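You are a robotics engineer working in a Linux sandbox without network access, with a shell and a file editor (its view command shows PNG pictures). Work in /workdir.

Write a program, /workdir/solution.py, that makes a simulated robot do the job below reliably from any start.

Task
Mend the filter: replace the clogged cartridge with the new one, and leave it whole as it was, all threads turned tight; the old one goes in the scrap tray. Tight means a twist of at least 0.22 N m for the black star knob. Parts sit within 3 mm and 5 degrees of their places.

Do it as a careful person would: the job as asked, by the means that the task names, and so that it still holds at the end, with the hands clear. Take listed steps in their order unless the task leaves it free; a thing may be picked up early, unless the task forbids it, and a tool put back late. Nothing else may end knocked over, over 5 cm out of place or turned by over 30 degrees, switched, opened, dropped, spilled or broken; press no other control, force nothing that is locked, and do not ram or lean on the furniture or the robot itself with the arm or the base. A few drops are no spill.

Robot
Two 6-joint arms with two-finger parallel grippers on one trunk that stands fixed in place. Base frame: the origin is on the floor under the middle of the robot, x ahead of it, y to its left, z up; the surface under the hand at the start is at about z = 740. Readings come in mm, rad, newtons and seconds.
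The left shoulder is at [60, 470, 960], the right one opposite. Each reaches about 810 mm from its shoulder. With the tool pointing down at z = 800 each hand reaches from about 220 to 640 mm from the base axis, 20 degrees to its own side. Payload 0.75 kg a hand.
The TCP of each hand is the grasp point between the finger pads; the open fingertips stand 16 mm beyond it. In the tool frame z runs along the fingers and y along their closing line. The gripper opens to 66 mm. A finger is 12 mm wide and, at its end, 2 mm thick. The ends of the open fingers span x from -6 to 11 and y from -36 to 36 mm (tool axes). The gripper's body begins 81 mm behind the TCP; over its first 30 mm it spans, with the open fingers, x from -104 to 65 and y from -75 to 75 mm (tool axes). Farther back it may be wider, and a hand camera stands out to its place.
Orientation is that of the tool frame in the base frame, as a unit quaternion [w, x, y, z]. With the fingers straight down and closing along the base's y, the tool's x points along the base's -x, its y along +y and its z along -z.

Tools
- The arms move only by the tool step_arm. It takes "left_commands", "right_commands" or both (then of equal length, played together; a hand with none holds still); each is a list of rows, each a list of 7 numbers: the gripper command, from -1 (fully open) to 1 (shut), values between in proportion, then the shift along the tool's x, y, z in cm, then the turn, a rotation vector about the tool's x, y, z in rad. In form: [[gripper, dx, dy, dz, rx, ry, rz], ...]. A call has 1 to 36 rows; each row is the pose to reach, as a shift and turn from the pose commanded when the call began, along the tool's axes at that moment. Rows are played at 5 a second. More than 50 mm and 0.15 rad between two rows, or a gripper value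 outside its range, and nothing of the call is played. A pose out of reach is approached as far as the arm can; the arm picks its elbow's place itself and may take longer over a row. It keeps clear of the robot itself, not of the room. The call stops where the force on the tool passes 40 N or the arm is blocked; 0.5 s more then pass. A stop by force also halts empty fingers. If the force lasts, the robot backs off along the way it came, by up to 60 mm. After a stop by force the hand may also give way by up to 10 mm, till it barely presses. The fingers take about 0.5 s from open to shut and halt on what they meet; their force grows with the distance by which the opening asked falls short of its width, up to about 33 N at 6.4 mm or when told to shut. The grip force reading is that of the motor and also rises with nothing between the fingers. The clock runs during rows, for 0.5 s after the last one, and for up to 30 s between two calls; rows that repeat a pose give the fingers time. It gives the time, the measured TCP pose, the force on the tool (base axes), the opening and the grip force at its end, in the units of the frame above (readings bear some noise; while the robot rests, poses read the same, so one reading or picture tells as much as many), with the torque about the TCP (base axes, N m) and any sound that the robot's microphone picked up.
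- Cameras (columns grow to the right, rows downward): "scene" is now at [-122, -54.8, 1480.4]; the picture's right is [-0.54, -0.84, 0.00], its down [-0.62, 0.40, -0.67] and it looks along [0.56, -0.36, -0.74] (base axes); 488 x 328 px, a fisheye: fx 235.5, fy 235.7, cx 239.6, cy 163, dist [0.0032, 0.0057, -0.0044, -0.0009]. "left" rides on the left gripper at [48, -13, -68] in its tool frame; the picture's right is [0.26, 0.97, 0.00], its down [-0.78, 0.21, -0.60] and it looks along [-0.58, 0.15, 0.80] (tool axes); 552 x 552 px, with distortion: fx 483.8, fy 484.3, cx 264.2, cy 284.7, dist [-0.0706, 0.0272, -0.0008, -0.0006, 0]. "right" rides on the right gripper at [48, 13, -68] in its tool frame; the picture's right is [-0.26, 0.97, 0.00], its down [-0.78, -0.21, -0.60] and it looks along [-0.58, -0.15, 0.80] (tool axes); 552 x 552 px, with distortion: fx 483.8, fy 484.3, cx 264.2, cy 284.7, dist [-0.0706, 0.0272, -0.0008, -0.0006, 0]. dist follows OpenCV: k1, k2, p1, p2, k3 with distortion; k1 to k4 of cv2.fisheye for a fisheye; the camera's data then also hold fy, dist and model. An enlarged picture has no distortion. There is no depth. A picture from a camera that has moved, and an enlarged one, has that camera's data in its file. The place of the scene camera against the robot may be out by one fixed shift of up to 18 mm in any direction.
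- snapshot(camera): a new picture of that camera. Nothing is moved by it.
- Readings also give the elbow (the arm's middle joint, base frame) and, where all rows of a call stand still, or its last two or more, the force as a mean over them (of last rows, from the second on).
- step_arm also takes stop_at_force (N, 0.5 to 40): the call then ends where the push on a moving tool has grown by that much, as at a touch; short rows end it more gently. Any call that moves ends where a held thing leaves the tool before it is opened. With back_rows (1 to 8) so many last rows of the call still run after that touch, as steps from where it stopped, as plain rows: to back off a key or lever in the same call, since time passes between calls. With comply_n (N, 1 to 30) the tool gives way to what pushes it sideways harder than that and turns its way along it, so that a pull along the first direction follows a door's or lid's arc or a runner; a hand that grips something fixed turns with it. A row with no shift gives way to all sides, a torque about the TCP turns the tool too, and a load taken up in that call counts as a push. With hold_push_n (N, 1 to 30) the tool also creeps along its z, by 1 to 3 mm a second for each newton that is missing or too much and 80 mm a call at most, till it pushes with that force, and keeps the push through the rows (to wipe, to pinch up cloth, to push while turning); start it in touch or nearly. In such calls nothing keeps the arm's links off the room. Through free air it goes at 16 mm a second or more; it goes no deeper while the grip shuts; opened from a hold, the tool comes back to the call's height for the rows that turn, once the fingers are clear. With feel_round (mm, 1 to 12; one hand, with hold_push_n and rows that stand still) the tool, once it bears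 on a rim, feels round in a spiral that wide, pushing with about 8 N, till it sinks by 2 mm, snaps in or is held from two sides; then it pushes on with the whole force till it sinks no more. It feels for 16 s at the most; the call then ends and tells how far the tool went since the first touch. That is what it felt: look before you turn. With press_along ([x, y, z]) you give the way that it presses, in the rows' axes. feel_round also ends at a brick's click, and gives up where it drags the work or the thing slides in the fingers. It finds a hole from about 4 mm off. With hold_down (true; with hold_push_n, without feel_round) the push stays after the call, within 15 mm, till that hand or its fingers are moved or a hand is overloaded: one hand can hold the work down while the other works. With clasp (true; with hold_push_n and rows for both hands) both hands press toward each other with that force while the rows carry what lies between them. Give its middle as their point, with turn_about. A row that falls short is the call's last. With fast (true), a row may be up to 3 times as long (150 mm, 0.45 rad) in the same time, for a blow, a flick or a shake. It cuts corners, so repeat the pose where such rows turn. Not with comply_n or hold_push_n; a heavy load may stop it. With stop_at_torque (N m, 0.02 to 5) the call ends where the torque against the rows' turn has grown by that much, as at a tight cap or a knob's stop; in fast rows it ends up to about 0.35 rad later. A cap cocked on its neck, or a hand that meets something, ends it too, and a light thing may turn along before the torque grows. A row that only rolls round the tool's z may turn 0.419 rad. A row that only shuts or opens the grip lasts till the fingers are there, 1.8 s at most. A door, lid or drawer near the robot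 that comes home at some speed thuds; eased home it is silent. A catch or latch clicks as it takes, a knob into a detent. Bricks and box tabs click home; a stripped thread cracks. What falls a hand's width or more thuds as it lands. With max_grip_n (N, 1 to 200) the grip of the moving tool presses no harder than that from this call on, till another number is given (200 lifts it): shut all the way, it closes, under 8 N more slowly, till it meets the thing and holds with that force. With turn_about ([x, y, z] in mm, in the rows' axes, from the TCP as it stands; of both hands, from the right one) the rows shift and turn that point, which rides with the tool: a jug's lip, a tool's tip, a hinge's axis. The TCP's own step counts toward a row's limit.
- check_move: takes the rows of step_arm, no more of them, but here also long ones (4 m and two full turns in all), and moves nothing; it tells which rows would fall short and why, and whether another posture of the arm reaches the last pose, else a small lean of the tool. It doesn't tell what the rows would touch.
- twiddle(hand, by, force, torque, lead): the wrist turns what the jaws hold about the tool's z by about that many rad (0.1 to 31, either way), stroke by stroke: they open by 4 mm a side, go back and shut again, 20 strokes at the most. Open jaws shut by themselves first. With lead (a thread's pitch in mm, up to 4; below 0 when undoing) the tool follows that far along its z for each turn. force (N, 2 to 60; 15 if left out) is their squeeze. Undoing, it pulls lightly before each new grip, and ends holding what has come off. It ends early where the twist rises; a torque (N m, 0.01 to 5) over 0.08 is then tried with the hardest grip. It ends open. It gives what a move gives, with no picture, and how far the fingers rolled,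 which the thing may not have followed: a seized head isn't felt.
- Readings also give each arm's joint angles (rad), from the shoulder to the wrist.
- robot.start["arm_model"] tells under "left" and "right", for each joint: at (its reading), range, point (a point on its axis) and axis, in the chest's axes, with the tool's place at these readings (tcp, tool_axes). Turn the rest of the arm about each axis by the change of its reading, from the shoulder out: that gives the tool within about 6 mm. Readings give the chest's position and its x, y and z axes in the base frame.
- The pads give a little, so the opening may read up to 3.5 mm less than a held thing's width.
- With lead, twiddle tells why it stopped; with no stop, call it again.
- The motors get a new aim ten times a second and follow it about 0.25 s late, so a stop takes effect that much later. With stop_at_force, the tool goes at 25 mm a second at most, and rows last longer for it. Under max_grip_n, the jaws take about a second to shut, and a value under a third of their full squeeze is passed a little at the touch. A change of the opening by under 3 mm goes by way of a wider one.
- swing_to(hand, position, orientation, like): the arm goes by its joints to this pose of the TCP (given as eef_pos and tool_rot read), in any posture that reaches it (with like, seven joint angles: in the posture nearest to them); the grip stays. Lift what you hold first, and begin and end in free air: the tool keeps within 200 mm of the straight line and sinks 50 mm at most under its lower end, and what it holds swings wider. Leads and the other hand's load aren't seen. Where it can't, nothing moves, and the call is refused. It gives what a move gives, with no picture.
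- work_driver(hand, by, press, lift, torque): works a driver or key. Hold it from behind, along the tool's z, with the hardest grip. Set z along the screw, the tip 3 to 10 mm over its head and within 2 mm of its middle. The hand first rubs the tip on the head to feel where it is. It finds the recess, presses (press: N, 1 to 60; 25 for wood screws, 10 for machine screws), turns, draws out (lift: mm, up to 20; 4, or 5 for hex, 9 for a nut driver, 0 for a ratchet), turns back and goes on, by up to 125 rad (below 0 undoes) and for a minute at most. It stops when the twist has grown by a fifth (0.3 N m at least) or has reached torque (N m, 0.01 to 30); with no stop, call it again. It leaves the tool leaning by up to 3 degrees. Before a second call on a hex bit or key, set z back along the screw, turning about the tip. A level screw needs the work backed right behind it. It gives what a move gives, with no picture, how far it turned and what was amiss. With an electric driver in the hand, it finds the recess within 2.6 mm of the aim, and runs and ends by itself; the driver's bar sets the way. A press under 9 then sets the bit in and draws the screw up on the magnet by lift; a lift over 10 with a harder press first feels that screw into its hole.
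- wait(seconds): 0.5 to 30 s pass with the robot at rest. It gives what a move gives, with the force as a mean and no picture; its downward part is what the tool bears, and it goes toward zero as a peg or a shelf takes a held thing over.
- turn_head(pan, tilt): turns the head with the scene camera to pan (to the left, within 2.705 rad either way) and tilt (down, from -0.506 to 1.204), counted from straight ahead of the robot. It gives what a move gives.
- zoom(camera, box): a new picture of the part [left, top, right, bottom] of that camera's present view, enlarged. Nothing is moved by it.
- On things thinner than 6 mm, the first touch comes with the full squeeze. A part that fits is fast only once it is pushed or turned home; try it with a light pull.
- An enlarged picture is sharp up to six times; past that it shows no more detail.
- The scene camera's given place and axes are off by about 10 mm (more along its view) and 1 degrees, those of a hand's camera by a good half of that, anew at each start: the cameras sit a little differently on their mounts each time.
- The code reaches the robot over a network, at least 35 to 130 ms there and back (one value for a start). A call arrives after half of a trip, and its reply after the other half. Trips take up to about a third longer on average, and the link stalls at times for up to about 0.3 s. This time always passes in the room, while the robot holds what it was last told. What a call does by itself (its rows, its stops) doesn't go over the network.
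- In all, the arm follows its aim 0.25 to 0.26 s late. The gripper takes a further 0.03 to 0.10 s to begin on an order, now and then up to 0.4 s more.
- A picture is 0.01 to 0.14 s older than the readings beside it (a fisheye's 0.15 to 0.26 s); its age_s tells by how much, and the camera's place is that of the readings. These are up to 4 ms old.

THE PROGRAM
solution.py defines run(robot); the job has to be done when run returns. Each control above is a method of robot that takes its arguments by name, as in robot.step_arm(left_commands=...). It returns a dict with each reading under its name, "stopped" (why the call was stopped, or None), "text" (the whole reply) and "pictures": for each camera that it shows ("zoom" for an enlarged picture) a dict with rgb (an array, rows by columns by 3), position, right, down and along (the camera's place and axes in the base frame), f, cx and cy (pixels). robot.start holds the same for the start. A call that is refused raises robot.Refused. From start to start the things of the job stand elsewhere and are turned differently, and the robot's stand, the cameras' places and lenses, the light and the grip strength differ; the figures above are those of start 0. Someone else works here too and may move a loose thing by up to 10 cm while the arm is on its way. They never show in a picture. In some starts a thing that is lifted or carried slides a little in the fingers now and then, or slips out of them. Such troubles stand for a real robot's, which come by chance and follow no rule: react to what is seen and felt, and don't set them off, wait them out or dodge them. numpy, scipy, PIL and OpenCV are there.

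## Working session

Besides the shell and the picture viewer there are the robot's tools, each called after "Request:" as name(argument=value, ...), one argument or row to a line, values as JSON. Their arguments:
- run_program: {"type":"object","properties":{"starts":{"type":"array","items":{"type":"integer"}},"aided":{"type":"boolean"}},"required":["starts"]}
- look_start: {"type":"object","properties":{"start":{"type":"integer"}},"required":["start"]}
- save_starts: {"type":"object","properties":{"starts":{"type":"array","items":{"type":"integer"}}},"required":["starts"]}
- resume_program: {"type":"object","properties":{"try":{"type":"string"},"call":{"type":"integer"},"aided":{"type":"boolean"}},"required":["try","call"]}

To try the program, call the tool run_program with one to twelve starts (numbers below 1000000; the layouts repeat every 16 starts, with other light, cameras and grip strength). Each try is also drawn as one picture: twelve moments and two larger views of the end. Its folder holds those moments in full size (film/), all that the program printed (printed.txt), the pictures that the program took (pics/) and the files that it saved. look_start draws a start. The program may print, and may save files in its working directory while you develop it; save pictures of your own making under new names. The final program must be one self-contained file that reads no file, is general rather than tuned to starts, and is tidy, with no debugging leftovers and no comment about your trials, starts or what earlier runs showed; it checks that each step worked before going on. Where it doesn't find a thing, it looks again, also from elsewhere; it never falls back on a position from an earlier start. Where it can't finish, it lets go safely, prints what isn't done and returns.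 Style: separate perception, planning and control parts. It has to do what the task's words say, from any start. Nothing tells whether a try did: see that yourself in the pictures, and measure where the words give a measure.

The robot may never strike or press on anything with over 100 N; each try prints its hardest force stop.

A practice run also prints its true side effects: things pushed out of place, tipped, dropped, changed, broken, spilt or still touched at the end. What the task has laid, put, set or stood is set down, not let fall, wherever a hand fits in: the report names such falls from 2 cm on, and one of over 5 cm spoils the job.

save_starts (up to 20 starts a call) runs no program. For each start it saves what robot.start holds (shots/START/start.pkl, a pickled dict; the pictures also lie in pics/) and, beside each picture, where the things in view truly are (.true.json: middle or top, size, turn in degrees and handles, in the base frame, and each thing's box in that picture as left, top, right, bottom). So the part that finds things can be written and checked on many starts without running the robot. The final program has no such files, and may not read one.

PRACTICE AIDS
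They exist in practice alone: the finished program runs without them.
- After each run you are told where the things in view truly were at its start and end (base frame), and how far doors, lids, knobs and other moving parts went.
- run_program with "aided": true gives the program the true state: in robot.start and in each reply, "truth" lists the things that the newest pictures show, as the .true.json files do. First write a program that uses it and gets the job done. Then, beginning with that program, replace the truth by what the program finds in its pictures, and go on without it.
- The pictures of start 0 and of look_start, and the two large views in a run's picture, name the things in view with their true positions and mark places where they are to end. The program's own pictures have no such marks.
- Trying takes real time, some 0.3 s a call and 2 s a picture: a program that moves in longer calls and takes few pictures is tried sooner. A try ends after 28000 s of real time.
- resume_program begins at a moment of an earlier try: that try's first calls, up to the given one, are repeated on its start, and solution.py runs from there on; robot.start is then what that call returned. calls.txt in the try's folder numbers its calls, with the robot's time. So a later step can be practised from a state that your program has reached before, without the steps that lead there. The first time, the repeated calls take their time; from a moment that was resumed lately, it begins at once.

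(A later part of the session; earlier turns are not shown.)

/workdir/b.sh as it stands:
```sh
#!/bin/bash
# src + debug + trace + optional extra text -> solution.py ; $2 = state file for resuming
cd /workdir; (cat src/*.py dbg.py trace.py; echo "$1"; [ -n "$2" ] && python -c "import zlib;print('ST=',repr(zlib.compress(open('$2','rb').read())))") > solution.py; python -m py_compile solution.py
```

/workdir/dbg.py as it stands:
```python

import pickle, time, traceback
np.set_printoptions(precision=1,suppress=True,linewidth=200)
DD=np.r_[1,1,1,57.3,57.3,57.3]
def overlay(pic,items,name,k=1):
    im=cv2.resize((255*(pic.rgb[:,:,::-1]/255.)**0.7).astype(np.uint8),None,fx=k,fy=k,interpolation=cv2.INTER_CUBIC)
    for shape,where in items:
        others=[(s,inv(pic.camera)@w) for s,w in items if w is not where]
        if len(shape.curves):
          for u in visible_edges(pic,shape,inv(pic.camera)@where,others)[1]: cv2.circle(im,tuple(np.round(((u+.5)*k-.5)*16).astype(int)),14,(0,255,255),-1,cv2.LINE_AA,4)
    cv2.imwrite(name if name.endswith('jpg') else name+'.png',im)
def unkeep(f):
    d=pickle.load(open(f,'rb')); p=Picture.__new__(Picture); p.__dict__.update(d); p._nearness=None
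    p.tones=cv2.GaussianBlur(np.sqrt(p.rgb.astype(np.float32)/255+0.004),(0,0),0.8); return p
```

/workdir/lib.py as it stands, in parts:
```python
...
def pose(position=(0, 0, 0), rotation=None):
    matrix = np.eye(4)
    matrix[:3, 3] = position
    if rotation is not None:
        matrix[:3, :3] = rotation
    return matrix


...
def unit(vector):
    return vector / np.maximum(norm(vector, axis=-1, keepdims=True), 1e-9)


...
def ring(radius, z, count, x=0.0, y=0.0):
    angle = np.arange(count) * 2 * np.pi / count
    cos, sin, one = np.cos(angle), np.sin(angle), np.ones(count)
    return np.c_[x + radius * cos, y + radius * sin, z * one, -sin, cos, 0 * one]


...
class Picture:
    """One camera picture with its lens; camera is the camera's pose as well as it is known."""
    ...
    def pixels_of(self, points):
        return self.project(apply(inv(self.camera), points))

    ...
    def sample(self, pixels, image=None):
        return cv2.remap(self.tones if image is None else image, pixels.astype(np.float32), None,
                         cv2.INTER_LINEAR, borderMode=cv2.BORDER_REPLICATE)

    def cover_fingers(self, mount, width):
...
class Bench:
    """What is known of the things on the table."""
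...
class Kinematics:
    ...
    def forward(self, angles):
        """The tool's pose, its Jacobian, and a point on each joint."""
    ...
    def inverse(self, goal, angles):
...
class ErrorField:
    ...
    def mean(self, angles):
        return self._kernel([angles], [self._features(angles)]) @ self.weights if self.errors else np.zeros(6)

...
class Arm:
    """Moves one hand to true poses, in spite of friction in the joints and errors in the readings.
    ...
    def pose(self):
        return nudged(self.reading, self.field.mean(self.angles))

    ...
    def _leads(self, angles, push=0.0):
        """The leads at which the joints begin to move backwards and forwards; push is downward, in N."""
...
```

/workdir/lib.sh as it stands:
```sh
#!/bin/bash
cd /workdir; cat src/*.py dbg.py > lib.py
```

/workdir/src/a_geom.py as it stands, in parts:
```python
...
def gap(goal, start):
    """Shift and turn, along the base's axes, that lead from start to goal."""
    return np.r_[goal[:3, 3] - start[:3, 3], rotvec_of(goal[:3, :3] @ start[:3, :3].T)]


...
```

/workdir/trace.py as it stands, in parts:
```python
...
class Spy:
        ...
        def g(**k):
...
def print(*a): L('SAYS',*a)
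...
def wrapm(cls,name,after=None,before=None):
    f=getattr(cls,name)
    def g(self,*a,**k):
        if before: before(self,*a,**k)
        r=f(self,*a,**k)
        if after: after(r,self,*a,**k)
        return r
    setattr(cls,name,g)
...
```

```bash
cd /workdir; tail -n +151 runs/023_start0/log.txt | cut -c1-190; echo; grep -v ' loc ' runs/023_start13/log.txt | cut -c1-170 | tail -75
```

```text
 271  784    push 1.5 miss [ 0.3 -0.6 -0.5] F [-0.3 -1.  -0.3] err [ 1.3  1.4 -1.5] tilt 0
 275  789    loc 0.70/148/1 [ 0.  0.  0.  0. -0.  0.]
 275  789    spot spring 0.62/79/3 [371.1 -75.5 104.3] hand [ 0.6 -0.1 43.8] err [ 0.1  0.7 -0.7] tilt 0
 275  789 STEP 10 fit the hood
 275  789   approach hood right cost 0.2 pitch 0 facing 7 -> [371.  -76.2 810. ] 8
 277  793    spot hood 0.00/0/0 0.90/135/0 [ 380.3 -421.2   -0.2] hand [-2.  -2.3 43.1] err [ 4.3 -1.  -0.2] tilt 0
 280  798    spot hood 0.00/0/0 0.96/126/0 [ 380.4 -421.1   -0.5] hand [-0.  -0.8  1.8] err [ 4.4 -0.8 -0.5] tilt 0
 284  804   grasped 23.2
 287  810    grip 0.91/119/0 0.91/119/0 [ 0.2 -0.  -0.3  0.1  0.   0.2] w 23.2 err [-0.7 -0.3  0.8] tilt 0
 287  810    loc 0.50/16/0 -
 288  813    settle [-0.1 -0.3 -1.5] err [-0.3  0.5  0.5] tilt 0
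 289  813    grip 0.90/119/0 0.90/119/0 [ 0.  0.  0.  0. -0.  0.] w 23.2 err [-0.3  0.5  0.5] tilt 0
 289  813    loc 0.58/19/1 -
 293  820    settle [ 0.8  0.  -1.6] err [-0.2 -0.  -0.1] tilt 0
 294  822    push 1.0 miss [-0.4 -0.2 -2.2] F [-1.9 -1.3 -4.6] err [ 0.5  0.6 -0.2] tilt 0
 295  825    push 1.5 miss [0.6 0.  1.9] F [-3.8 -3.4 -3.1] err [ 0.6 -0.1 -0.1] tilt 0
 299  830    loc 0.77/192/9 [-0.2  0.1 -0.   0.   0.   0. ]
 299  830    spot hood 0.95/114/0 [371.5 -76.4  70. ] hand [ 1.5  2.1 47.5] err [-0.5 -0.2 -0. ] tilt 0
 299  830 STEP 11 fit the right knob
 299  830   approach right knob right cost 1.0 pitch 0 facing 0 -> [ 371.8 -134.2  825.5] 82
 301  834    spot right knob 0.00/0/0 1.00/36/0 [ 460.9 -259.6    0.4] hand [ 1.5  1.1 44.8] err [ 2.9  0.7 -0.1] tilt 0
 304  838    spot right knob 0.00/0/0 0.94/36/0 [ 461.1 -259.5    0. ] hand [-0.  -1.2  0.8] err [ 3.1  0.7 -0.5] tilt 0
 309  846   grasped 35.8
 312  852    grip 0.92/36/0 0.92/36/0 [ 0.3  0.1 -0.4  0.1 -0.3  0. ] w 35.8 err [ 0.6  0.2 -0.2] tilt 0
 312  852    loc 0.61/169/7 [-0.1  0.   0.  -0.  -0.   0. ]
 314  856    settle [ 0.1 -0.5  1. ] err [ 0.9 -0.5 -0.5] tilt 0
 315  856    grip 0.92/36/0 0.92/36/0 [-0.   0.   0.   0.1 -0.1  0. ] w 35.8 err [ 1.   0.5 -0.5] tilt 0
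 315  856    loc 0.66/151/5 [-0.1  0.1  0.  -0.  -0.  -0. ]
 319  863    settle [-0.5 -0.7 -0.9] err [0.3 0.4 0.1] tilt 0
 320  866    push 1.0 miss [-0.6 -0.4 -1.1] F [-0.6  0.1 -1.1] err [0.3 0.6 0.4] tilt 0
 321  868    push 1.5 miss [ 0.  -0.1  1. ] F [0.2 1.6 2.9] err [ 0.8 -0.1 -0. ] tilt 0
 325  872    loc 0.59/248/7 [-0.  0. -0. -0. -0. -0.]
 325  872    spot right knob 1.00/36/1 [ 371.5 -134.5   86.1] hand [ 1.2 -1.2 45.6] err [ 0.5 -0.2  0.6] tilt 0
 325  872 STEP 12 tighten the right knob
 325  872   approach right knob right cost 1.1 pitch 0 facing 90
 327  876    loc 0.60/262/6 [-0.1  0.1  0.  -0.  -0.   0. ]
 327  876    spot right knob 0.97/36/0 [ 371.5 -134.8   86.4] hand [-0.5 -1.5 42.4] err [ 0.5 -0.5  0.9] tilt 0
 330  880    spot right knob 0.52/178/4 0.86/36/0 [ 371.6 -134.5   85.9] hand [-1.4 -2.4  0.5] err [ 0.6 -0.3  0.4] tilt 0
 339  924    loc 0.64/147/9 [-0.5  0.3 -0.5 -0.  -0.   0. ]
 339  924    spot right knob 0.94/36/1 [ 371.5 -134.5   83.3] hand [0.  0.5 1.7] err [ 0.5 -0.3 -0.2] tilt 0
 345  960    loc 0.62/151/4 [-0.1  0.  -0.1 -0.  -0.  -0. ]
 345  960    spot right knob 0.86/36/1 [ 371.5 -134.4   80.9] hand [0.8 0.3 2. ] err [ 0.5 -0.2 -0.6] tilt 0
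 351  997    loc 0.60/149/3 [-0.1 -0.  -0.1 -0.  -0.   0. ]
 351  997    spot right knob 0.81/36/0 [ 371.4 -134.5   78.9] hand [0.4 0.4 0.5] err [ 0.4 -0.3  0.4] tilt 0
 354 1012    STOP stopped in row 3 (right hand): the torque grew by the amount asked; the commanded pose is now the measured one
 356 1013    spot right knob 0.55/151/1 0.92/36/1 [ 371.5 -135.    78.6] hand [0.2 0.9 0.6] err [ 0.5 -0.8  0.1] tilt 0
 368 1028   twist 0.46 [(110.0, 740.0), (-115.0, 818.0)]
 370 1032 STEP 13 fit the left knob
 370 1032   approach left knob left cost 1.6 pitch 5 facing -60 -> [370.2 -18.2 825.5] -75
 373 1042    loc 0.85/157/1 [-0.   0.1 -0.1 -0.  -0.  -0. ]
 373 1042    spot left knob 0.89/36/0 [301.  100.2  -0.8] hand [ 0.3  0.5 49.2] err [-2.  -0.6 -1.3] tilt 0
 376 1046    loc 0.73/70/1 [ 0.1  0.1 -0.  -0.   0.   0. ]
 376 1046    spot left knob 0.64/36/0 [301.   99.8  -0.6] hand [-0.1  1.5  1. ] err [-2.  -1.  -1.1] tilt 0
 378 1050   grasped 36.7
 381 1054    grip 0.61/36/0 0.81/36/0 [ 0.7 -0.  -0.5  0.4 -1.6 -0.1] w 36.4 err [-0.3  0.7 -0.2] tilt 0
 381 1054    loc 0.70/144/20 [-0.7 -0.4 -0.3  0.  -0.3 -0. ]
 383 1058    settle [-1.1  0.7  0.7] err [-1.  -0.2  0.2] tilt 2
 384 1058    grip 0.75/36/0 0.78/36/0 [-0.  0.  0.  0. -0. -0.] w 36.4 err [-1.  -0.2  0.2] tilt 2
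 384 1058    loc 0.71/135/6 [-0.   0.  -0.1  0.  -0.1  0. ]
 388 1066    settle [0.3 0.1 0.3] err [-1.6  0.1  0.3] tilt 2
 389 1068    push 1.0 miss [-1.2  1.3  0.6] F [-0.5  1.7 -2. ] err [-2.   1.3  0.1] tilt 1
 390 1070    push 1.5 miss [-0.6  0.8  1.3] F [-0.9  2.   1.9] err [-1.4  0.8  0.3] tilt 0
 394 1075    loc 0.69/221/5 [-0.  -0.1 -0.1  0.  -0.   0. ]
 394 1075    spot left knob 0.83/36/1 [369.6 -18.   85.9] hand [-1.4  0.7 44.4] err [-1.4  0.2  0.4] tilt 0
 394 1075 STEP 14 tighten the left knob
 394 1075   approach left knob right cost 1.6 pitch 0 facing 90
 397 1086    spot left knob 0.83/48/0 1.00/36/0 [369.8 -18.3  86.2] hand [-4.1  2.4 55.6] err [-1.2 -0.1  0.7] tilt 0
 400 1091    spot left knob 0.67/39/4 0.97/36/0 [369.5 -18.1  85.9] hand [-1.7  0.6  9.9] err [-1.5  0.1  0.4] tilt 0
 400 1091 FAILED 14 tighten the left knob Lost('the left knob has been moved') 

 299  848   grasped 21.1
 302  854    grip 0.67/42/4 0.63/41/1 [-1.2  1.1 -0.8  0.  -0.7 -0.1] w 21.1 err [ 4.2 -3.  -5.4] tilt 1
 304  858    settle [-0.7  0.8  0.7] err [ 4.3 -3.1 -6.3] tilt 1
 305  858    grip 0.63/43/0 0.67/42/1 [-0.1  0.   0.4 -0.  -0.4 -0. ] w 21.1 err [ 4.4 -3.2 -6.7] tilt 1
 308  863    settle [-0.6  0.4 -0.4] err [ 4.4 -2.6 -5.9] tilt 2
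 309  866    push 1.0 miss [-1.9  0.9 -0.3] F [ 1.6 -2.3  0.8] err [ 5.  -3.1 -6.3] tilt 6
 310  868    push 1.5 miss [-0.6 -0.3  7.7] F [-6.2  4.9 -0.1] err [ 6.5 -4.3 -7.3] tilt 16
 312  871    grip 0.54/41/6 0.68/40/3 [ 5.4 -0.8 -2.1 -0.2 -3.1  0.1] w 21.1 err [ 2.5 -1.4 -4.9] tilt 15
 316  879    settle [ 1.  -0.1 -0.6] err [ 1.9 -2.  -5.1] tilt 12
 317  881    push 1.0 miss [-0.8  0.7 -1.1] F [-3.9  3.7 -1.3] err [ 2.2 -1.3 -5.1] tilt 12
 318  883    push 1.5 miss [-1.7  1.4  1.1] F [-2.4  2.  -1.1] err [ 2.2 -1.6 -4.9] tilt 13
 322  888    spot spring 0.48/181/6 0.62/79/4 [456.3  63.5 103.5] hand [-4.5  2.7 37.4] err [-0.  -0.3 -1.5] tilt 0
 322  888 STEP 10 fit the hood
 322  888   approach hood left cost 1.1 pitch 10 facing -7 -> [455.3  64.7 810. ] -7
 324  892    spot hood 0.95/107/0 [300.2 100.1  -0.6] hand [-0.8 -1.  46.7] err [-0.1  1.4 -0.6] tilt 0
 327  896    spot hood 0.90/124/0 [300.4 100.2  -0.5] hand [-1.1  0.7  1.3] err [ 0.1  1.5 -0.5] tilt 0
 330  901   grasped 23.1
 333  906    grip 0.88/110/0 0.88/110/0 [ 0.4  0.   0.3  0.1 -0.1 -0. ] w 23.1 err [ 0.2 -0.5 -0. ] tilt 0
 334  909    settle [-0.4  0.8 -0.9] err [-0.4 -0.1  0.1] tilt 0
 335  909    grip 0.88/110/0 0.88/110/0 [-0.  0.  0.  0.  0. -0.] w 23.1 err [-0.4 -0.1  0.1] tilt 0
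 339  916    settle [ 0.7 -0.3 -2.7] err [-0.2 -0.1 -0.2] tilt 0
 340  919    push 1.0 miss [-0.   0.6 -1.4] F [ 0.4  0.5 -3.3] err [-0.1 -0.3 -0.4] tilt 0
 341  921    push 1.5 miss [-0.5 -0.1  0.9] F [ 1.7 -4.3  4.2] err [-0.4  0.1 -0.1] tilt 0
 345  926    spot hood 0.86/97/0 [454.8  64.9  70. ] hand [-3.6  1.8 45.3] err [-0.5  0.1 -0. ] tilt 0
 345  926 STEP 11 fit the right knob
 345  926   approach right knob right cost 2.6 pitch 25 facing 38 -> [454.9   6.7 825.5] 68
 348  935    spot right knob 0.82/33/0 [ 364.1 -214.8   -0.6] hand [ 1.   0.8 51.7] err [-2.2  0.5 -1.1] tilt 0
 351  940    spot right knob 0.00/0/0 0.75/36/0 [ 363.8 -214.2   -0.3] hand [2.8 2.5 5.6] err [-2.5  1.1 -0.8] tilt 0
 356  948    spot right knob 0.00/0/0 0.81/36/0 [ 364.4 -214.6   -0.1] hand [-0.2  1.6  1. ] err [-1.9  0.7 -0.6] tilt 0
 361  957   grasped 35.7
 364  963    grip 0.83/36/0 0.83/36/0 [ 0.2 -0.1 -0.2  0.1 -0.2 -0.4] w 35.7 err [-0.2 -0.1  0.3] tilt 1
 367  968    settle [0.4 0.6 2.4] err [ 0.1 -0.3 -0.1] tilt 0
 368  968    grip 0.83/36/0 0.81/36/0 [-0.  -0.   0.   0.  -0.1 -0.1] w 35.7 err [ 0.2 -0.3 -0.1] tilt 0
 372  977    settle [0.7 0.8 5.3] err [-0.5  0.   0.3] tilt 1
 373  980    push 1.0 miss [-0.   0.6  5.1] F [-0.9 -1.7 -1.8] err [-0.4  0.6 -0.4] tilt 0
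 375  982    grip 0.81/36/0 0.81/36/0 [-0.  -0.   0.1 -0.  -0.1  0. ] w 35.7 err [0.1 0.1 0.7] tilt 1
 379  990    settle [ 0.8  0.4 -0.4] err [-0.5  0.5 -0.4] tilt 0
 380  993    push 1.0 miss [-0.4  0.1  5.2] F [-0.8 -1.7 -0.3] err [ 0.2  0.1 -0.3] tilt 0
 382  995    grip 0.81/36/0 0.81/36/0 [-0. -0.  0.  0.  0. -0.] w 35.7 err [-0.2  0.4 -0.1] tilt 1
 385 1001    settle [-0.4 -0.1 -0. ] err [-0.1  0.8 -0. ] tilt 0
 386 1004    push 1.0 miss [0.8 0.9 6. ] F [-2.2 -1.4 -0.2] err [ 0.2  0.  -0.5] tilt 0
 388 1006    grip 0.81/36/0 0.81/36/0 [ 0. -0. -0. -0. -0.  0.] w 35.7 err [-0.1  0.3 -0. ] tilt 1
 392 1015    settle [-1.1  0.  -1.4] err [ 0.2  0.4 -0.4] tilt 0
 393 1017    push 1.0 miss [0.7 1.6 8.2] F [ 3.3  2.7 -1.2] err [ 0.1 -0.1 -0.4] tilt 0
 395 1019    grip 0.81/36/0 0.81/36/0 [-0.  -0.   0.  -0.  -0.   0.1] w 35.7 err [ 0.3 -0.1 -0.2] tilt 1
 399 1027    settle [0.7 0.3 2.3] err [-0.5  0.6 -0.7] tilt 0
 400 1030    push 1.0 miss [-0.1  0.9  4.7] F [-2.1 -1.  -1.5] err [0.6 0.3 0.2] tilt 0
 402 1032    grip 0.81/36/0 0.81/36/0 [ 0.  -0.  -0.  -0.   0.   0.1] w 35.7 err [ 0.5 -0.1 -0.4] tilt 1
 406 1040    settle [ 0.9 -0.1 -0.5] err [-0.3  0.4 -0.5] tilt 0
 407 1043    push 1.0 miss [-0.4 -0.5  4.5] F [-1.5 -2.3 -1.2] err [ 0.3 -0.1 -0. ] tilt 0
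 409 1045    grip 0.81/36/0 0.81/36/0 [ 0.  -0.  -0.  -0.   0.   0.1] w 35.7 err [ 0.1  0.1 -0.3] tilt 1
 412 1052    settle [-0.7 -0.1  0.3] err [ 0.3 -0.3 -0.7] tilt 0
 413 1054    push 1.0 miss [0.8 1.8 5.5] F [ 3.6  3.2 -0.1] err [-0.2  0.6  0. ] tilt 0
 415 1056    grip 0.81/36/0 0.81/36/0 [-0. -0.  0. -0. -0.  0.] w 35.7 err [-0.1 -0.1 -0.6] tilt 1
 418 1063    settle [0.1 0.4 1. ] err [ 0.3  0.6 -1. ] tilt 0
 419 1065    push 1.0 miss [0.2 0.3 5.5] F [-1.9 -2.4 -1. ] err [ 0.4  0.4 -0. ] tilt 0
 421 1068    grip 0.81/36/0 0.81/36/0 [ 0.  -0.  -0.  -0.  -0.   0.1] w 35.7 err [ 0.6  0.2 -0.4] tilt 1
 425 1075    settle [-0.4  1.   2.6] err [ 0.2  0.1 -0.4] tilt 0
 426 1078    push 1.0 miss [0.7 0.2 5.9] F [-1.6 -1.5  0. ] err [ 0.3  0.2 -0.6] tilt 0
 428 1080    grip 0.81/36/0 0.81/36/0 [-0. -0. -0. -0.  0.  0.] w 35.7 err [ 0.5 -0.2  0.1] tilt 1
 432 1088    settle [ 0.9 -0.5  0.3] err [ 0.4  0.6 -0.7] tilt 0
 433 1091    push 1.0 miss [-0.3  1.2  8.8] F [-0.7  0.1 -0.5] err [ 0.2  0.3 -0.7] tilt 0
 435 1093    grip 0.81/36/0 0.81/36/0 [-0.  -0.   0.  -0.  -0.   0.1] w 35.7 err [0.6 0.4 0.2] tilt 1
 439 1102    settle [ 0.3  0.5 -0. ] err [ 0.2  0.6 -0. ] tilt 0
 440 1104    push 1.0 miss [0.7 0.4 6. ] F [-0.8 -2.2  0. ] err [-0.3  0.5 -0.5] tilt 0
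 442 1106    grip 0.81/36/0 0.83/36/0 [ 0. -0. -0. -0.  0.  0.] w 35.7 err [ 0.2  0.1 -0.5] tilt 1
 446 1115    settle [0.7 0.2 2.6] err [ 0.2 -0.3 -0.4] tilt 1
 447 1118    push 1.0 miss [0.1 1.3 5.8] F [ 0.5 -0.9  0.1] err [-0.4  0.7 -0.7] tilt 0
 449 1120    grip 0.81/36/0 0.81/36/0 [ 0.  -0.  -0.  -0.   0.   0.1] w 35.7 err [-0.5  0.5  0.4] tilt 1
 453 1128    settle [-0.2  0.8  1. ] err [-0.5  0.4 -0. ] tilt 0
 454 1131    push 1.0 miss [0.8 0.5 5.9] F [-2.1 -2.5 -1.2] err [ 0.5  0.  -0.6] tilt 0
 456 1133    grip 0.83/36/0 0.81/36/0 [ 0. -0. -0. -0.  0.  0.] w 35.7 err [0.2 0.2 0. ] tilt 1
 460 1142    settle [-0.9  1.1  1.1] err [0.3 0.6 0.1] tilt 0
 461 1144    push 1.0 miss [0.1 0.7 7.3] F [-1.2 -0.4  0. ] err [ 0.3  0.2 -0.2] tilt 0
 462 1146 FAILED 11 fit the right knob Trouble('the right knob does not go into its place') 
```

```bash
cd /workdir; tail -8 runs/023_start0/calls.txt | cut -c1-250; ls runs/023_start0/*.st; cat >> trace.py <<'EOF'
_ra=Arm.rows_along
def rows_along(self,start,path,openings,push=0.0):
    global LASTPATH
    LASTPATH=(start,path,push); return _ra(self,start,path,openings,push)
Arm.rows_along=rows_along
def _am(r,arm,*g,**k):
    start,path,push=LASTPATH
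    with open('moves.pk','ab') as f: pickle.dump(dict(n=SPY.n,arm=arm.name,start=start,path=np.array(path[-4:]),rows=len(path),push=push,end=arm.angles,raw=np.array(arm.reply[arm.name+'_joint angles']),cmd=arm.kinematics.inverse(arm.command,arm.angles),held=arm.held and arm.held.name,F=arm.force,miss=gap(arm.pose,g[-1]),stopped=arm.stopped,leads=arm._leads(path[-1],push),J=arm.kinematics.forward(arm.angles)[1]),f)
wrapm(Arm,'move',_am)
EOF
./b.sh "
def patch(job):
    global STOP_AT
    STOP_AT=0
    arm=job.arms[1]; knob=job.bench.parts['left knob']
    top=lambda h,dy=0: hand_pose(knob.pose[:3,3]+UP*(knob.grip+h)+[0,dy,0],90*DEG,0)
    job.travel(arm,top(70))
    for dy in (0,-60,-120,0):
      for h,pace in ((70,30),(110,10),(90,10),(70,4),(60,2),(70,4)):
        arm.move(top(h+25*(dy==-60),dy),pace=pace); start,path,_=LASTPATH
        _print(dy,h,gap(arm.pose,top(h+25*(dy==-60),dy))[:3],'q',np.round(arm.reply['right_joint angles'],2).tolist(),'dq',(arm.angles-path[-1])*1000,'F',arm.force)
" runs/023_start0/st14_394.st
```

```text
393 1075.4 s step_arm
394 1075.5 s snapshot
395 1081.3 s step_arm
396 1086.1 s step_arm
397 1086.2 s snapshot
398 1088.6 s step_arm
399 1091.0 s step_arm
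400 1091.1 s snapshot
runs/023_start0/st00_0.st
runs/023_start0/st01_29.st
runs/023_start0/st02_97.st
runs/023_start0/st03_138.st
runs/023_start0/st04_156.st
runs/023_start0/st05_173.st
runs/023_start0/st06_190.st
runs/023_start0/st07_207.st
runs/023_start0/st08_231.st
runs/023_start0/st09_251.st
runs/023_start0/st10_275.st
runs/023_start0/st11_299.st
runs/023_start0/st12_325.st
runs/023_start0/st13_370.st
runs/023_start0/st14_394.st
```

Request:
resume_program(
  try="023_start0",
  call=394,
  aided=true,
)

```text
start 0: the program ran to its end; ended at 1143 s after 26 calls; force stops 0; side effects: none; picture: runs/024_start0/film.png
truly, at the start (base frame, mm): cartridge middle [337.0, -256.0, 782.0], turned -34.0 degrees; filter hood middle [365.0, -80.0, 853.0], turned -90.0 degrees; black star knob middle [365.0, -22.0, 830.0], turned -90.0 degrees; black star knob middle [365.0, -138.0, 830.0], turned -90.0 degrees; scrap top [445.0, 170.0, 744.0], turned -90.0 degrees; scrap tray middle [445.0, 170.0, 755.0], turned -90.0 degrees; leaflet middle [660.0, -113.0, 873.0], turned -97.0 degrees
truly, at the end (base frame, mm): filter hood middle [366.0, -80.0, 853.0], turned -90.0 degrees; black star knob middle [365.0, -22.0, 837.0], turned 101.0 degrees; black star knob middle [365.0, -138.0, 830.0], turned -115.0 degrees; clogged cartridge middle [444.0, 171.0, 786.0], turned -67.0 degrees; scrap top [445.0, 170.0, 744.0], turned -90.0 degrees; scrap tray middle [445.0, 170.0, 755.0], turned -90.0 degrees; leaflet middle [660.0, -113.0, 873.0], turned -97.0 degrees
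 -22.3  -0.3  -2.6   6.1 -22.2] F [-2.9 -3.3 -0.7]
0 70 [-2.7  1.   8.5] q [0.99, 0.71, 0.0, 0.94, -0.01, 1.48, -0.62] dq [  5.7 -16.3   1.1  -1.5   4.6 -19.2] F [ 0.5  0.3 -0.6]
-60 70 [-2.2  1.6  7.1] q [0.92, 0.48, 0.0, 1.24, -0.01, 1.39, -0.69] dq [  5.1 -17.2   4.6   1.2  -4.5 -27.9] F [-1.  -1.2 -0.7]
-60 110 [-1.4 -0.9  4.8] q [0.92, 0.48, 0.0, 1.13, -0.01, 1.52, -0.69] dq [  1.  -11.2   2.4   0.6   3.7 -27. ] F [ 0.9  0.9 -0.7]
-60 90 [-0.7 -1.5  7.3] q [0.92, 0.48, 0.0, 1.19, -0.02, 1.46, -0.69] dq [  1.  -16.9   3.3  -4.1   3.1 -29. ] F [-1.2 -2.9 -1.5]
-60 70 [-0.5  1.3 10. ] q [0.92, 0.48, 0.0, 1.24, -0.01, 1.39, -0.69] dq [  3.  -18.7  -2.7  -1.3   0.5 -26.8] F [1.7 0.9 0.2]
-60 60 [-1.  -0.6 11.2] q [0.92, 0.49, 0.0, 1.26, -0.01, 1.37, -0.69] dq [  1.2 -22.2  -0.9  -0.5   8.3 -28.6] F [-1.  -3.1 -1.4]
-60 70 [-0.2  0.3  8.6] q [0.92, 0.49, 0.0, 1.23, -0.01, 1.4, -0.69] dq [  1.  -15.7  -2.9  -0.6   3.8 -27.6] F [ 1.3  1.3 -0.4]
-120 70 [ 0.8 -0.   7.2] q [0.83, 0.35, 0.0, 1.54, -0.01, 1.22, -0.78] dq [ -2.3 -16.6   0.5   2.1  -0.6 -35.6] F [ 0.1 -1.1 -1.6]
-120 110 [0.5 1.3 8.5] q [0.84, 0.31, 0.0, 1.46, -0.01, 1.34, -0.77] dq [  1.3 -14.1  -7.5  -0.5   2.9 -26.3] F [ 0.8  0.5 -0.6]
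-120 90 [ 1.6  1.9 10.1] q [0.83, 0.33, 0.0, 1.49, -0.01, 1.28, -0.78] dq [  0.4 -14.3 -12.8  -0.4   6.5 -28.3] F [1.1 1.3 1. ]
-120 70 [0.7 0.8 9.4] q [0.83, 0.35, 0.0, 1.54, -0.01, 1.23, -0.78] dq [  0.2 -18.1  -4.4  -0.2   3.9 -32.5] F [-0.1  0.1 -0.8]
-120 60 [ 0.9  1.  10.1] q [0.83, 0.36, 0.0, 1.56, -0.01, 1.2, -0.78] dq [ -0.8 -19.1  -5.6   2.    6.  -34.1] F [-0.9 -0.1 -0.4]
-120 70 [-0.2  0.2  4.2] q [0.84, 0.36, 0.0, 1.54, -0.02, 1.22, -0.78] dq [  1.4  -8.5  -1.3  -2.    3.3 -30.6] F [ 0.3  1.4 -0.9]
0 70 [-5.2  1.3 12.2] q [0.99, 0.69, 0.0, 0.95, -0.01, 1.47, -0.62] dq [  9.1 -31.5  16.2   1.   -3.9 -25.9] F [-2.2 -3.3 -0.8]
0 110 [-3.3  1.1 11.6] q [0.99, 0.7, 0.0, 0.81, -0.02, 1.61, -0.62] dq [  8.1 -21.4  -0.   -4.8   3.5 -20.9] F [-2.3 -4.2 -1.4]
0 90 [-3.2  0.5 10.1] q [0.99, 0.7, 0.0, 0.88, -0.01, 1.54, -0.62] dq [  4.5 -19.2   1.1   2.6   6.8 -26.7] F [-1.8 -2.1 -1.3]
0 70 [-2.4  0.1  7.9] q [0.99, 0.7, 0.0, 0.95, -0.02, 1.47, -0.62] dq [  5.5 -22.5  14.4  -4.2  -6.1 -21.9] F [2.2 1.4 0.1]
0 60 [-3.7  0.4  8. ] q [0.99, 0.7, 0.0, 0.98, -0.01, 1.44, -0.62] dq [  6.8 -21.9  12.9  -1.5  -1.7 -22.1] F [ 0.5  0.  -1.4]
0 70 [-3.   1.1  9.7] q [0.99, 0.7, 0.0, 0.94, -0.01, 1.48, -0.62] dq [  5.7 -19.4   2.7   0.1   3.8 -23.7] F [2.2 3.4 0.7]
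420 DONE
```

```bash
cd /workdir; for s in 4 13; do grep -n -B7 -A6 'left the tool' runs/023_start$s/log.txt | cut -c1-200; echo; done; grep -h ' grip ' runs/023_*/log.txt | awk '{ if (match($0,/\[[^]]*\]/)) { s=substr($0,RSTART+1,RLENGTH-2); n=split(s,a," "); if (a[1]^2+a[2]^2+a[3]^2>6 || a[5]^2>4) print } }' | cut -c1-150
```

```text
115- 212  661   found scrap tray 0.00/0/0 [539.2 177.3 740. ] 
116- 212  661   set down left cost 1.8 pitch 41 facing 0 -> [539.2 177.3 744. ] -30
117- 214  666    grip 0.82/71/0 0.82/71/0 [ 0.3 -0.  -0.2  0.   0.1 -0.1] w 47.1 err [-4.9  1.5 -0.5] tilt 1
118- 214  666    loc 0.00/0/0 -
119- 214  666 SAYS Looking again: the scrap tray is not where it was.
120- 216  670   found scrap tray 0.00/0/0 [539.2 177.3 740. ] 
121- 216  670   set down left cost 1.8 pitch 41 facing -0 -> [539.2 177.3 744. ] -30
122: 217  674    STOP stopped in row 17 (left hand): the held thing left the tool; the commanded pose is now the measured one
123- 217  674    HEARD heard: thud
124- 217  674 SAYS Looking again: the clogged cartridge slipped out of the fingers.
125- 224  679 FAILED 6 put the clogged cartridge in the scrap tray Trouble('the clogged cartridge cannot be found') 0.28/134/3 0.26/134/2 0.29/134/3

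47- 119  478    loc 0.76/68/1 [ 0. -0.  0.  0.  0. -0.]
48- 119  478    spot right knob 0.81/36/1 [455.2   6.9  84.5] hand [-0.1 -0.3 -2.8] err [-0.1  0.2 -1. ] tilt 0
49- 128  542    loc 0.74/70/3 [-0.  -0.  -0.1  0.   0.   0. ]
50- 128  542    spot right knob 0.81/36/2 [455.3   7.2  85.6] hand [-0.1 -0.3 -3.1] err [0.  0.4 0.1] tilt 0
51- 130  546   grasped 37.1
52- 131  548    push -1.0 miss [0.3 1.1 2.6] F [ 0.1 -0.9 -0.2] err [0.2 0.6 0.7] tilt 0
53- 132  550   set down right cost 4.3 pitch 30 facing 68 -> [ 380. -200.  740.] 38
54: 133  555    STOP stopped in row 14 (right hand): the held thing left the tool; the commanded pose is now the measured one
55- 133  555 SAYS Looking again: the right knob slipped out of the fingers.
56- 136  559   found right knob 1.00/36/0 [ 373.8 -192.7  740. ] err [-1.5  0.5 -0.5] tilt 0
57- 136  559   approach right knob right cost 1.9 pitch 0 facing 38 -> [ 360. -220.  740.] 38
58- 138  564    spot right knob 0.98/41/1 0.92/36/0 [ 373.  -192.5    0.2] hand [ 5.2  0.8 51.5] err [-2.3  0.8 -0.3] tilt 0
59- 141  569    spot right knob 0.00/0/0 0.67/36/0 [ 373.4 -192.4   -0.3] hand [1.9 3.2 7. ] err [-1.9  0.9 -0.8] tilt 0
60- 141  569 SAYS Looking again: the right knob has been moved.

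 139  436    grip 0.59/44/2 0.74/46/2 [-2.6  1.   3.5 -0.1 -0.7  0. ] w 21.4 err [ 4.  -4.5 -4.5] tilt 0
 303  734    grip 0.61/36/0 0.75/36/0 [ 0.3 -0.  -0.1  0.  -2.3  0. ] w 37.1 err [-0.9  0.3 -0.3] tilt 0
 312  871    grip 0.54/41/6 0.68/40/3 [ 5.4 -0.8 -2.1 -0.2 -3.1  0.1] w 21.1 err [ 2.5 -1.4 -4.9] tilt 15
 125  525    grip 0.22/36/3 1.00/36/5 [ 2.7 -0.2  8.7 -0.9 -0.3  0.9] w 37.0 err [ 4.1 -2.1  0.3] tilt 2
 146  550    grip 0.91/78/7 0.91/78/1 [ 0.6 -0.   3.5  0.3  0.1  1.7] w 23.1 err [ 1.9 -0.4  0.6] tilt 0
  67  203    grip 0.67/36/4 0.72/36/0 [-1.6 -0.1 -2.2  0.1 -0.4  0. ] w 35.8 err [0.4 0.5 0.2] tilt 0
 248  618    grip 0.55/47/1 0.69/45/3 [-2.7 -0.2  1.2  0.1 11.  -0. ] w 21.2 err [ 2.7  2.8 -9.7] tilt 0
```

View /workdir/runs/023_start4/film.png

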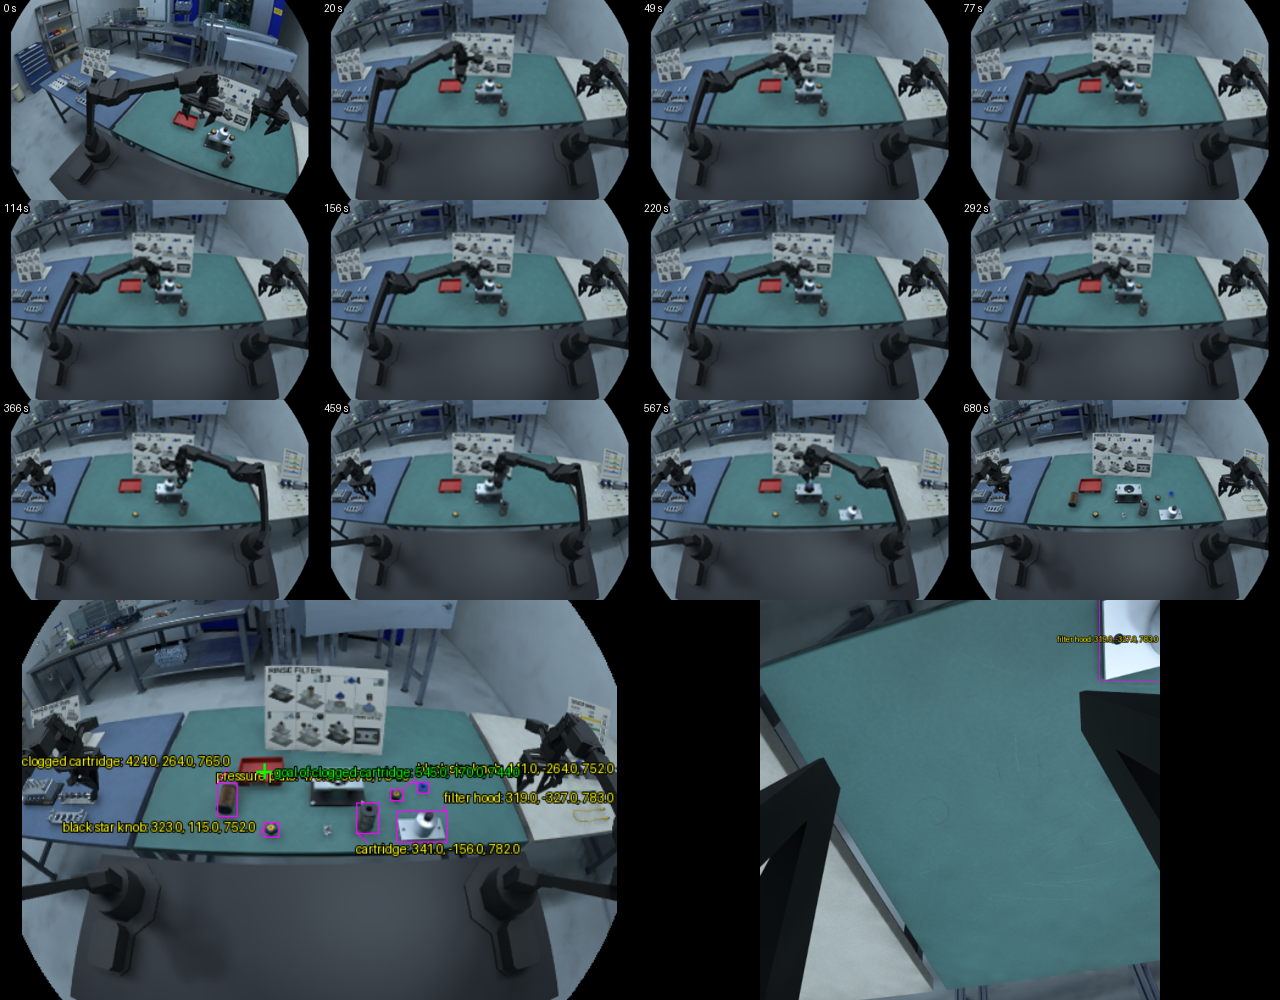

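```bash
cd /workdir; cat >> dbg.py <<'EOF'
def load(f):
    d=pickle.load(open(f,'rb')); d['rgb']=cv2.imdecode(d.pop('png'),1); p=Picture.__new__(Picture); p.__dict__.update(d); p._nearness=None
    p.tones=cv2.GaussianBlur(np.sqrt(p.rgb.astype(np.float32)/255+0.004),(0,0),0.8); p.covered=np.zeros(p.rgb.shape[:2],bool)
    if 'mount' in d: p.cover_fingers(p.mount,p.width)
    p.bench=Bench(); names=dict(d['things'])
    for t in [p.bench.housing,p.bench.tray,p.bench.leaflet,*p.bench.parts.values()]: t.pose=names.get(t.name)
    return p
def crop(p,point,half=70,k=2,marks=()):
    u=p.pixels_of(np.array(point,float)); M=np.float32([[k,0,k*(half-u[0])],[0,k,k*(half-u[1])]])
    im=cv2.warpAffine((255*(p.rgb[:,:,::-1]/255.)**0.7).astype(np.uint8),M,(2*half*k,2*half*k),flags=cv2.INTER_CUBIC)
    for m in marks: cv2.circle(im,tuple(np.round((M@[*m,1])*16).astype(int)),12,(0,255,255),-1,cv2.LINE_AA,4)
    return im
def sheet(ims,cols,name):
    ims=list(ims); ims+=[ims[0]*0]*(-len(ims)%cols); cv2.imwrite(name,np.vstack([np.hstack(ims[i:i+cols]) for i in range(0,len(ims),cols)]))
EOF
./lib.sh; grep -h 'spot spring' runs/023_*/log.txt | wc -l; for s in 0 6 13 2; do echo $s; grep 'spot spring' runs/023_start$s/log.txt | cut -c1-140; done
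cat > t6.py <<'EOF'
from lib import *
import re
ims=[]
for s in (0,6,13):
    ns=[int(l.split()[0]) for l in open(f'runs/023_start{s}/log.txt') if 'spot spring' in l][:5]
    for n in ns:
        p=load(f'runs/023_start{s}/p{n:04d}.pkl'); t=[t for t in p.truth if t['name']=='filter spring'][0]
        ims.append(crop(p,np.array(t['centre'])+p.off,half=75,k=2))
print(t); sheet(ims,5,'tmp/a.png')
EOF
python t6.py
```

```text
47
0
 158  580    spot spring 0.66/79/2 [371.3 -75.8 104.6] hand [-0.6 -1.3 45. ] err [ 0.3  0.4 -0.4] tilt 0
 161  585    spot spring 0.70/79/1 [371.4 -75.3 105.4] hand [ 0.3 -1.8 -2. ] err [0.4 0.9 0.4] tilt 0
 173  605    spot spring 0.59/79/4 [ 262.6 -199.2   -2.2] hand [ 1.8  0.4 52.9] err [ 1.6  0.1 -2.2] tilt 0
 253  754    spot spring 0.52/79/0 [ 262.6 -198.6   -3.2] hand [ 0.2 -2.8 46.2] err [ 1.6  0.6 -3.2] tilt 0
 256  759    spot spring 0.89/18/0 0.59/79/1 [ 263.  -198.2   -2.6] hand [-0.2 -1.6  1.6] err [ 2.   1.  -2.6] tilt 0
 275  789    spot spring 0.62/79/3 [371.1 -75.5 104.3] hand [ 0.6 -0.1 43.8] err [ 0.1  0.7 -0.7] tilt 0
6
 131  420    spot spring 0.67/78/3 [412.9 -34.2 103.9] hand [-2.7 -1.1 44.3] err [ 0.5  0.7 -1.1] tilt 0
 134  424    spot spring 0.65/78/1 [413.2 -34.1 104.5] hand [-0.9 -1.1 -2. ] err [ 0.8  0.8 -0.5] tilt 0
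 145  441    spot spring 0.53/78/7 [280.  -40.5  -3.8] hand [ 0.2  0.2 49.7] err [ 0.6  2.4 -3.8] tilt 0
 237  601    spot spring 0.56/78/7 [280.9 -39.1  -7.2] hand [-1.7 -2.  48.4] err [ 1.5  3.8 -7.2] tilt 0
 240  606    spot spring 1.00/15/0 0.54/78/1 [281.5 -39.2  -8.1] hand [-0.9 -0.7  1.4] err [ 2.1  3.6 -8.1] tilt 0
13
 193  665    spot spring 0.58/64/1 [455.8  64.3 102.8] hand [-1.5  1.3 45.3] err [ 0.5 -0.4 -2.2] tilt 0
 196  669    spot spring 0.71/79/1 [456.6  64.  103.6] hand [-2.7  2.2 -4.6] err [ 1.3 -0.7 -1.4] tilt 0
 201  677    spot spring 0.67/79/0 [456.7  63.6 103.1] hand [-0.4  0.2 -0.9] err [ 1.4 -1.1 -1.9] tilt 0
 211  695    spot spring 0.58/79/5 [282.7 260.6  -2.9] hand [-2.  -5.4 53.9] err [ 2.4  0.8 -2.9] tilt 0
 291  835    spot spring 0.72/78/8 [284.1 259.9  -6.9] hand [-2.2  0.8 50.6] err [ 3.8  0.2 -6.9] tilt 0
 294  840    spot spring 0.00/0/0 0.59/78/1 [284.9 258.2  -7.3] hand [-0.4  0.2  2.7] err [ 4.6 -1.6 -7.3] tilt 0
 322  888    spot spring 0.48/181/6 0.62/79/4 [456.3  63.5 103.5] hand [-4.5  2.7 37.4] err [-0.  -0.3 -1.5] tilt 0
2
 130  430    spot spring 0.67/78/1 [316.3  22.3 103.5] hand [-1.2  0.6 45.8] err [ 0.3 -0.4 -1.5] tilt 0
 133  435    spot spring 0.64/78/1 [316.6  22.  103.2] hand [ 0.3  1.  -1. ] err [ 0.6 -0.7 -1.8] tilt 0
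 144  454    spot spring 0.60/78/7 [259.3 179.8  -3.7] hand [ 1.6 -2.8 45.4] err [-0.7 -1.8 -3.7] tilt 0
 228  615    spot spring 0.58/78/1 [259.2 180.5  -4.8] hand [-0.5  0.  47.7] err [-0.8 -1.2 -4.8] tilt 0
 231  620    spot spring 0.50/62/1 0.47/78/1 [259.4 178.9  -4.3] hand [0.8 0.7 0.9] err [-0.7 -2.8 -4.3] tilt 0
 247  646    spot spring 0.64/78/1 [316.5  22.3 103.5] hand [-0.9  1.4 42.6] err [ 0.5 -0.3 -1.5] tilt 0
{'name': 'filter spring', 'centre': [290.0, 265.0, 751.0], 'size': [23.0, 23.0, 22.0], 'yaw': -112.0, 'tilt': 0, 'foot_top_z': [740.0, 762.0]}
```

View /workdir/tmp/a.png

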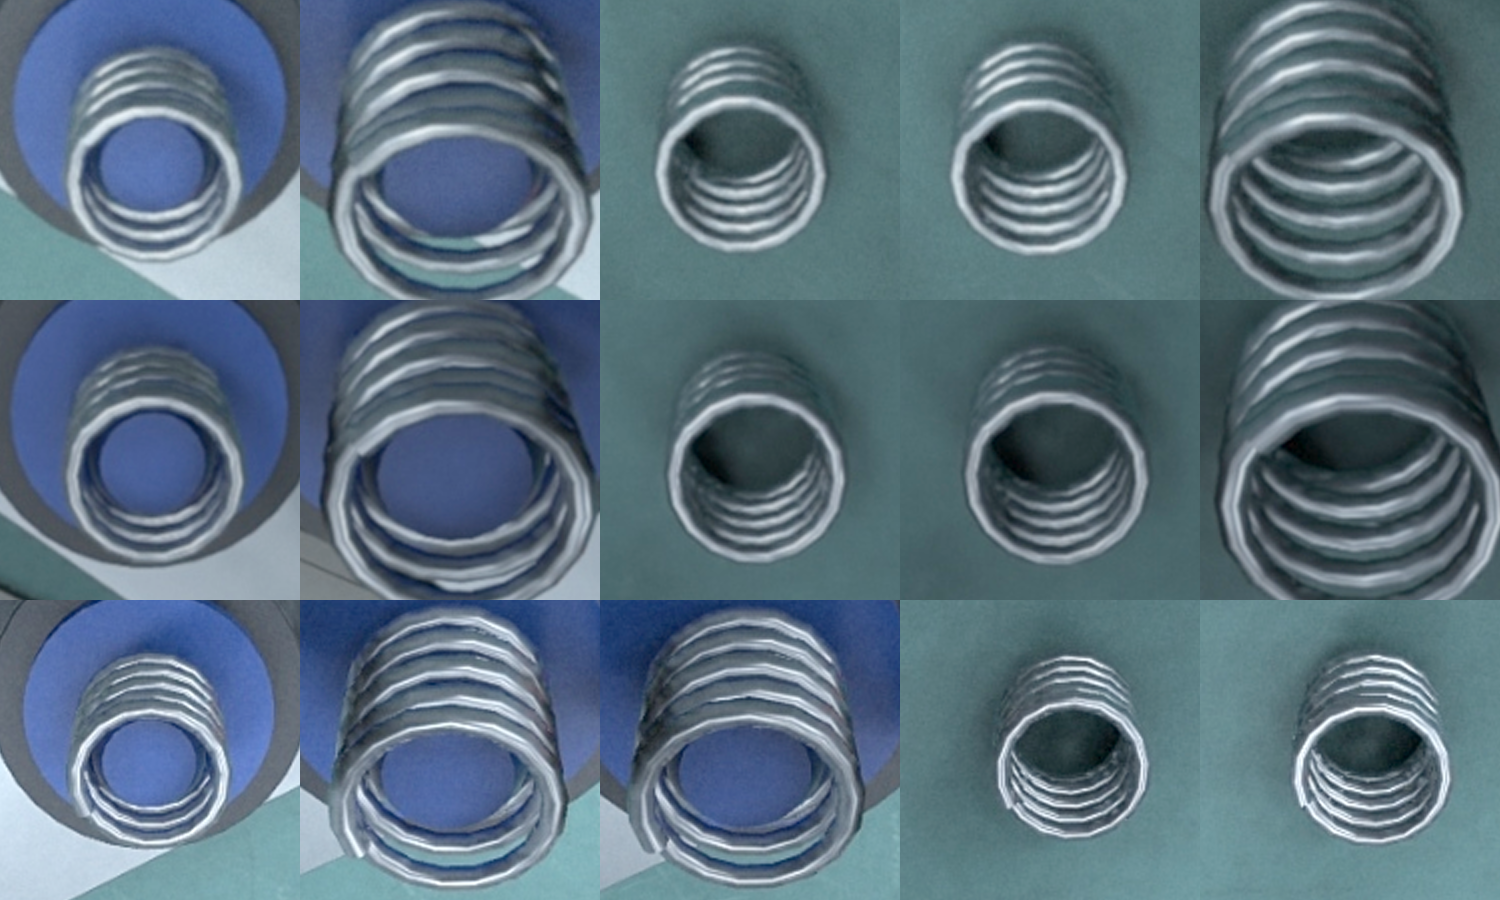

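```bash
cd /workdir; cat > t6.py <<'EOF'
from lib import *
import glob
from scipy.optimize import minimize
rows=[]; prof=[]
for s in (0,1,2,3,4,6,11,13):
    ns=[int(l.split()[0]) for l in open(f'runs/023_start{s}/log.txt') if 'spot spring' in l]
    for n in ns:
        p=load(f'runs/023_start{s}/p{n:04d}.pkl'); t=[t for t in p.truth if t['name']=='filter spring'][0]
        c=np.array(t['centre'])+p.off; c[2]=t['foot_top_z'][0]
        if c[2]>800: c[:2]=p.bench.housing.pose[:2,3]*0.5+c[:2]*0.5
        g=p.tones.mean(2)
        def ridge(v,r=None):
            b=[p.sample(p.pixels_of(ring(v[3]+d,v[2],48,v[0],v[1])[:,:3]+c)[None],g)[0] for d in(-1.4,-0.3,0.3,1.4)]
            return -np.mean(np.minimum(b[1]-b[0],0.1)+np.minimum(b[2]-b[3],0.1))
        best=min(((ridge([x,y,21,10.2]),x,y) for x in np.arange(-4,4.1,.5) for y in np.arange(-4,4.1,.5)))
        o=minimize(lambda v:ridge([v[0],v[1],21,v[2]]),[best[1],best[2],10.2],method='Nelder-Mead',options=dict(initial_simplex=np.array([best[1],best[2],10.2])+np.r_[np.zeros((1,3)),np.eye(3)*.4]))
        ray=c+[0,0,21]-p.camera[:3,3]; h=unit(ray*[1,1,0]); tn=norm(ray[:2])/-ray[2]
        rows.append((norm(ray),o.x[:2]@h[:2],o.x[2],tn,c[2]>800,o.fun))
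        prof.append([p.sample(p.pixels_of(ring(r,21,48,*o.x[:2])[:,:3]+c)[None],g).mean() for r in np.arange(8,12.6,.25)])
np.set_printoptions(precision=2)
R=np.array(rows)
for seat in (1,0):
  for near in (1,0):
    m=(R[:,4]==seat)&((R[:,0]<100)==near); print(seat,near,m.sum(),R[m].mean(0),R[m].std(0))
print(np.c_[np.arange(8,12.6,.25),np.mean(prof,0)].T)
EOF
python t6.py
```

```text
1 1 10 [82.79  0.27  9.87  0.75  1.   -0.13] [5.22 0.54 0.29 0.06 0.   0.05]
1 0 14 [123.29  -0.09   9.75   0.45   1.    -0.19] [4.64 0.25 0.09 0.04 0.   0.01]
0 1 8 [80.66  0.59  9.78  0.73  0.   -0.16] [5.03 1.49 0.15 0.07 0.   0.04]
0 0 15 [123.13   0.3    9.78   0.42   0.    -0.2 ] [5.81 1.29 0.04 0.04 0.   0.  ]
[[ 8.    8.25  8.5   8.75  9.    9.25  9.5   9.75 10.   10.25 10.5  10.75 11.   11.25 11.5  11.75 12.   12.25 12.5 ]
 [ 0.48  0.47  0.48  0.52  0.57  0.65  0.73  0.76  0.73  0.68  0.61  0.56  0.54  0.55  0.56  0.56  0.56  0.56  0.57]]
```

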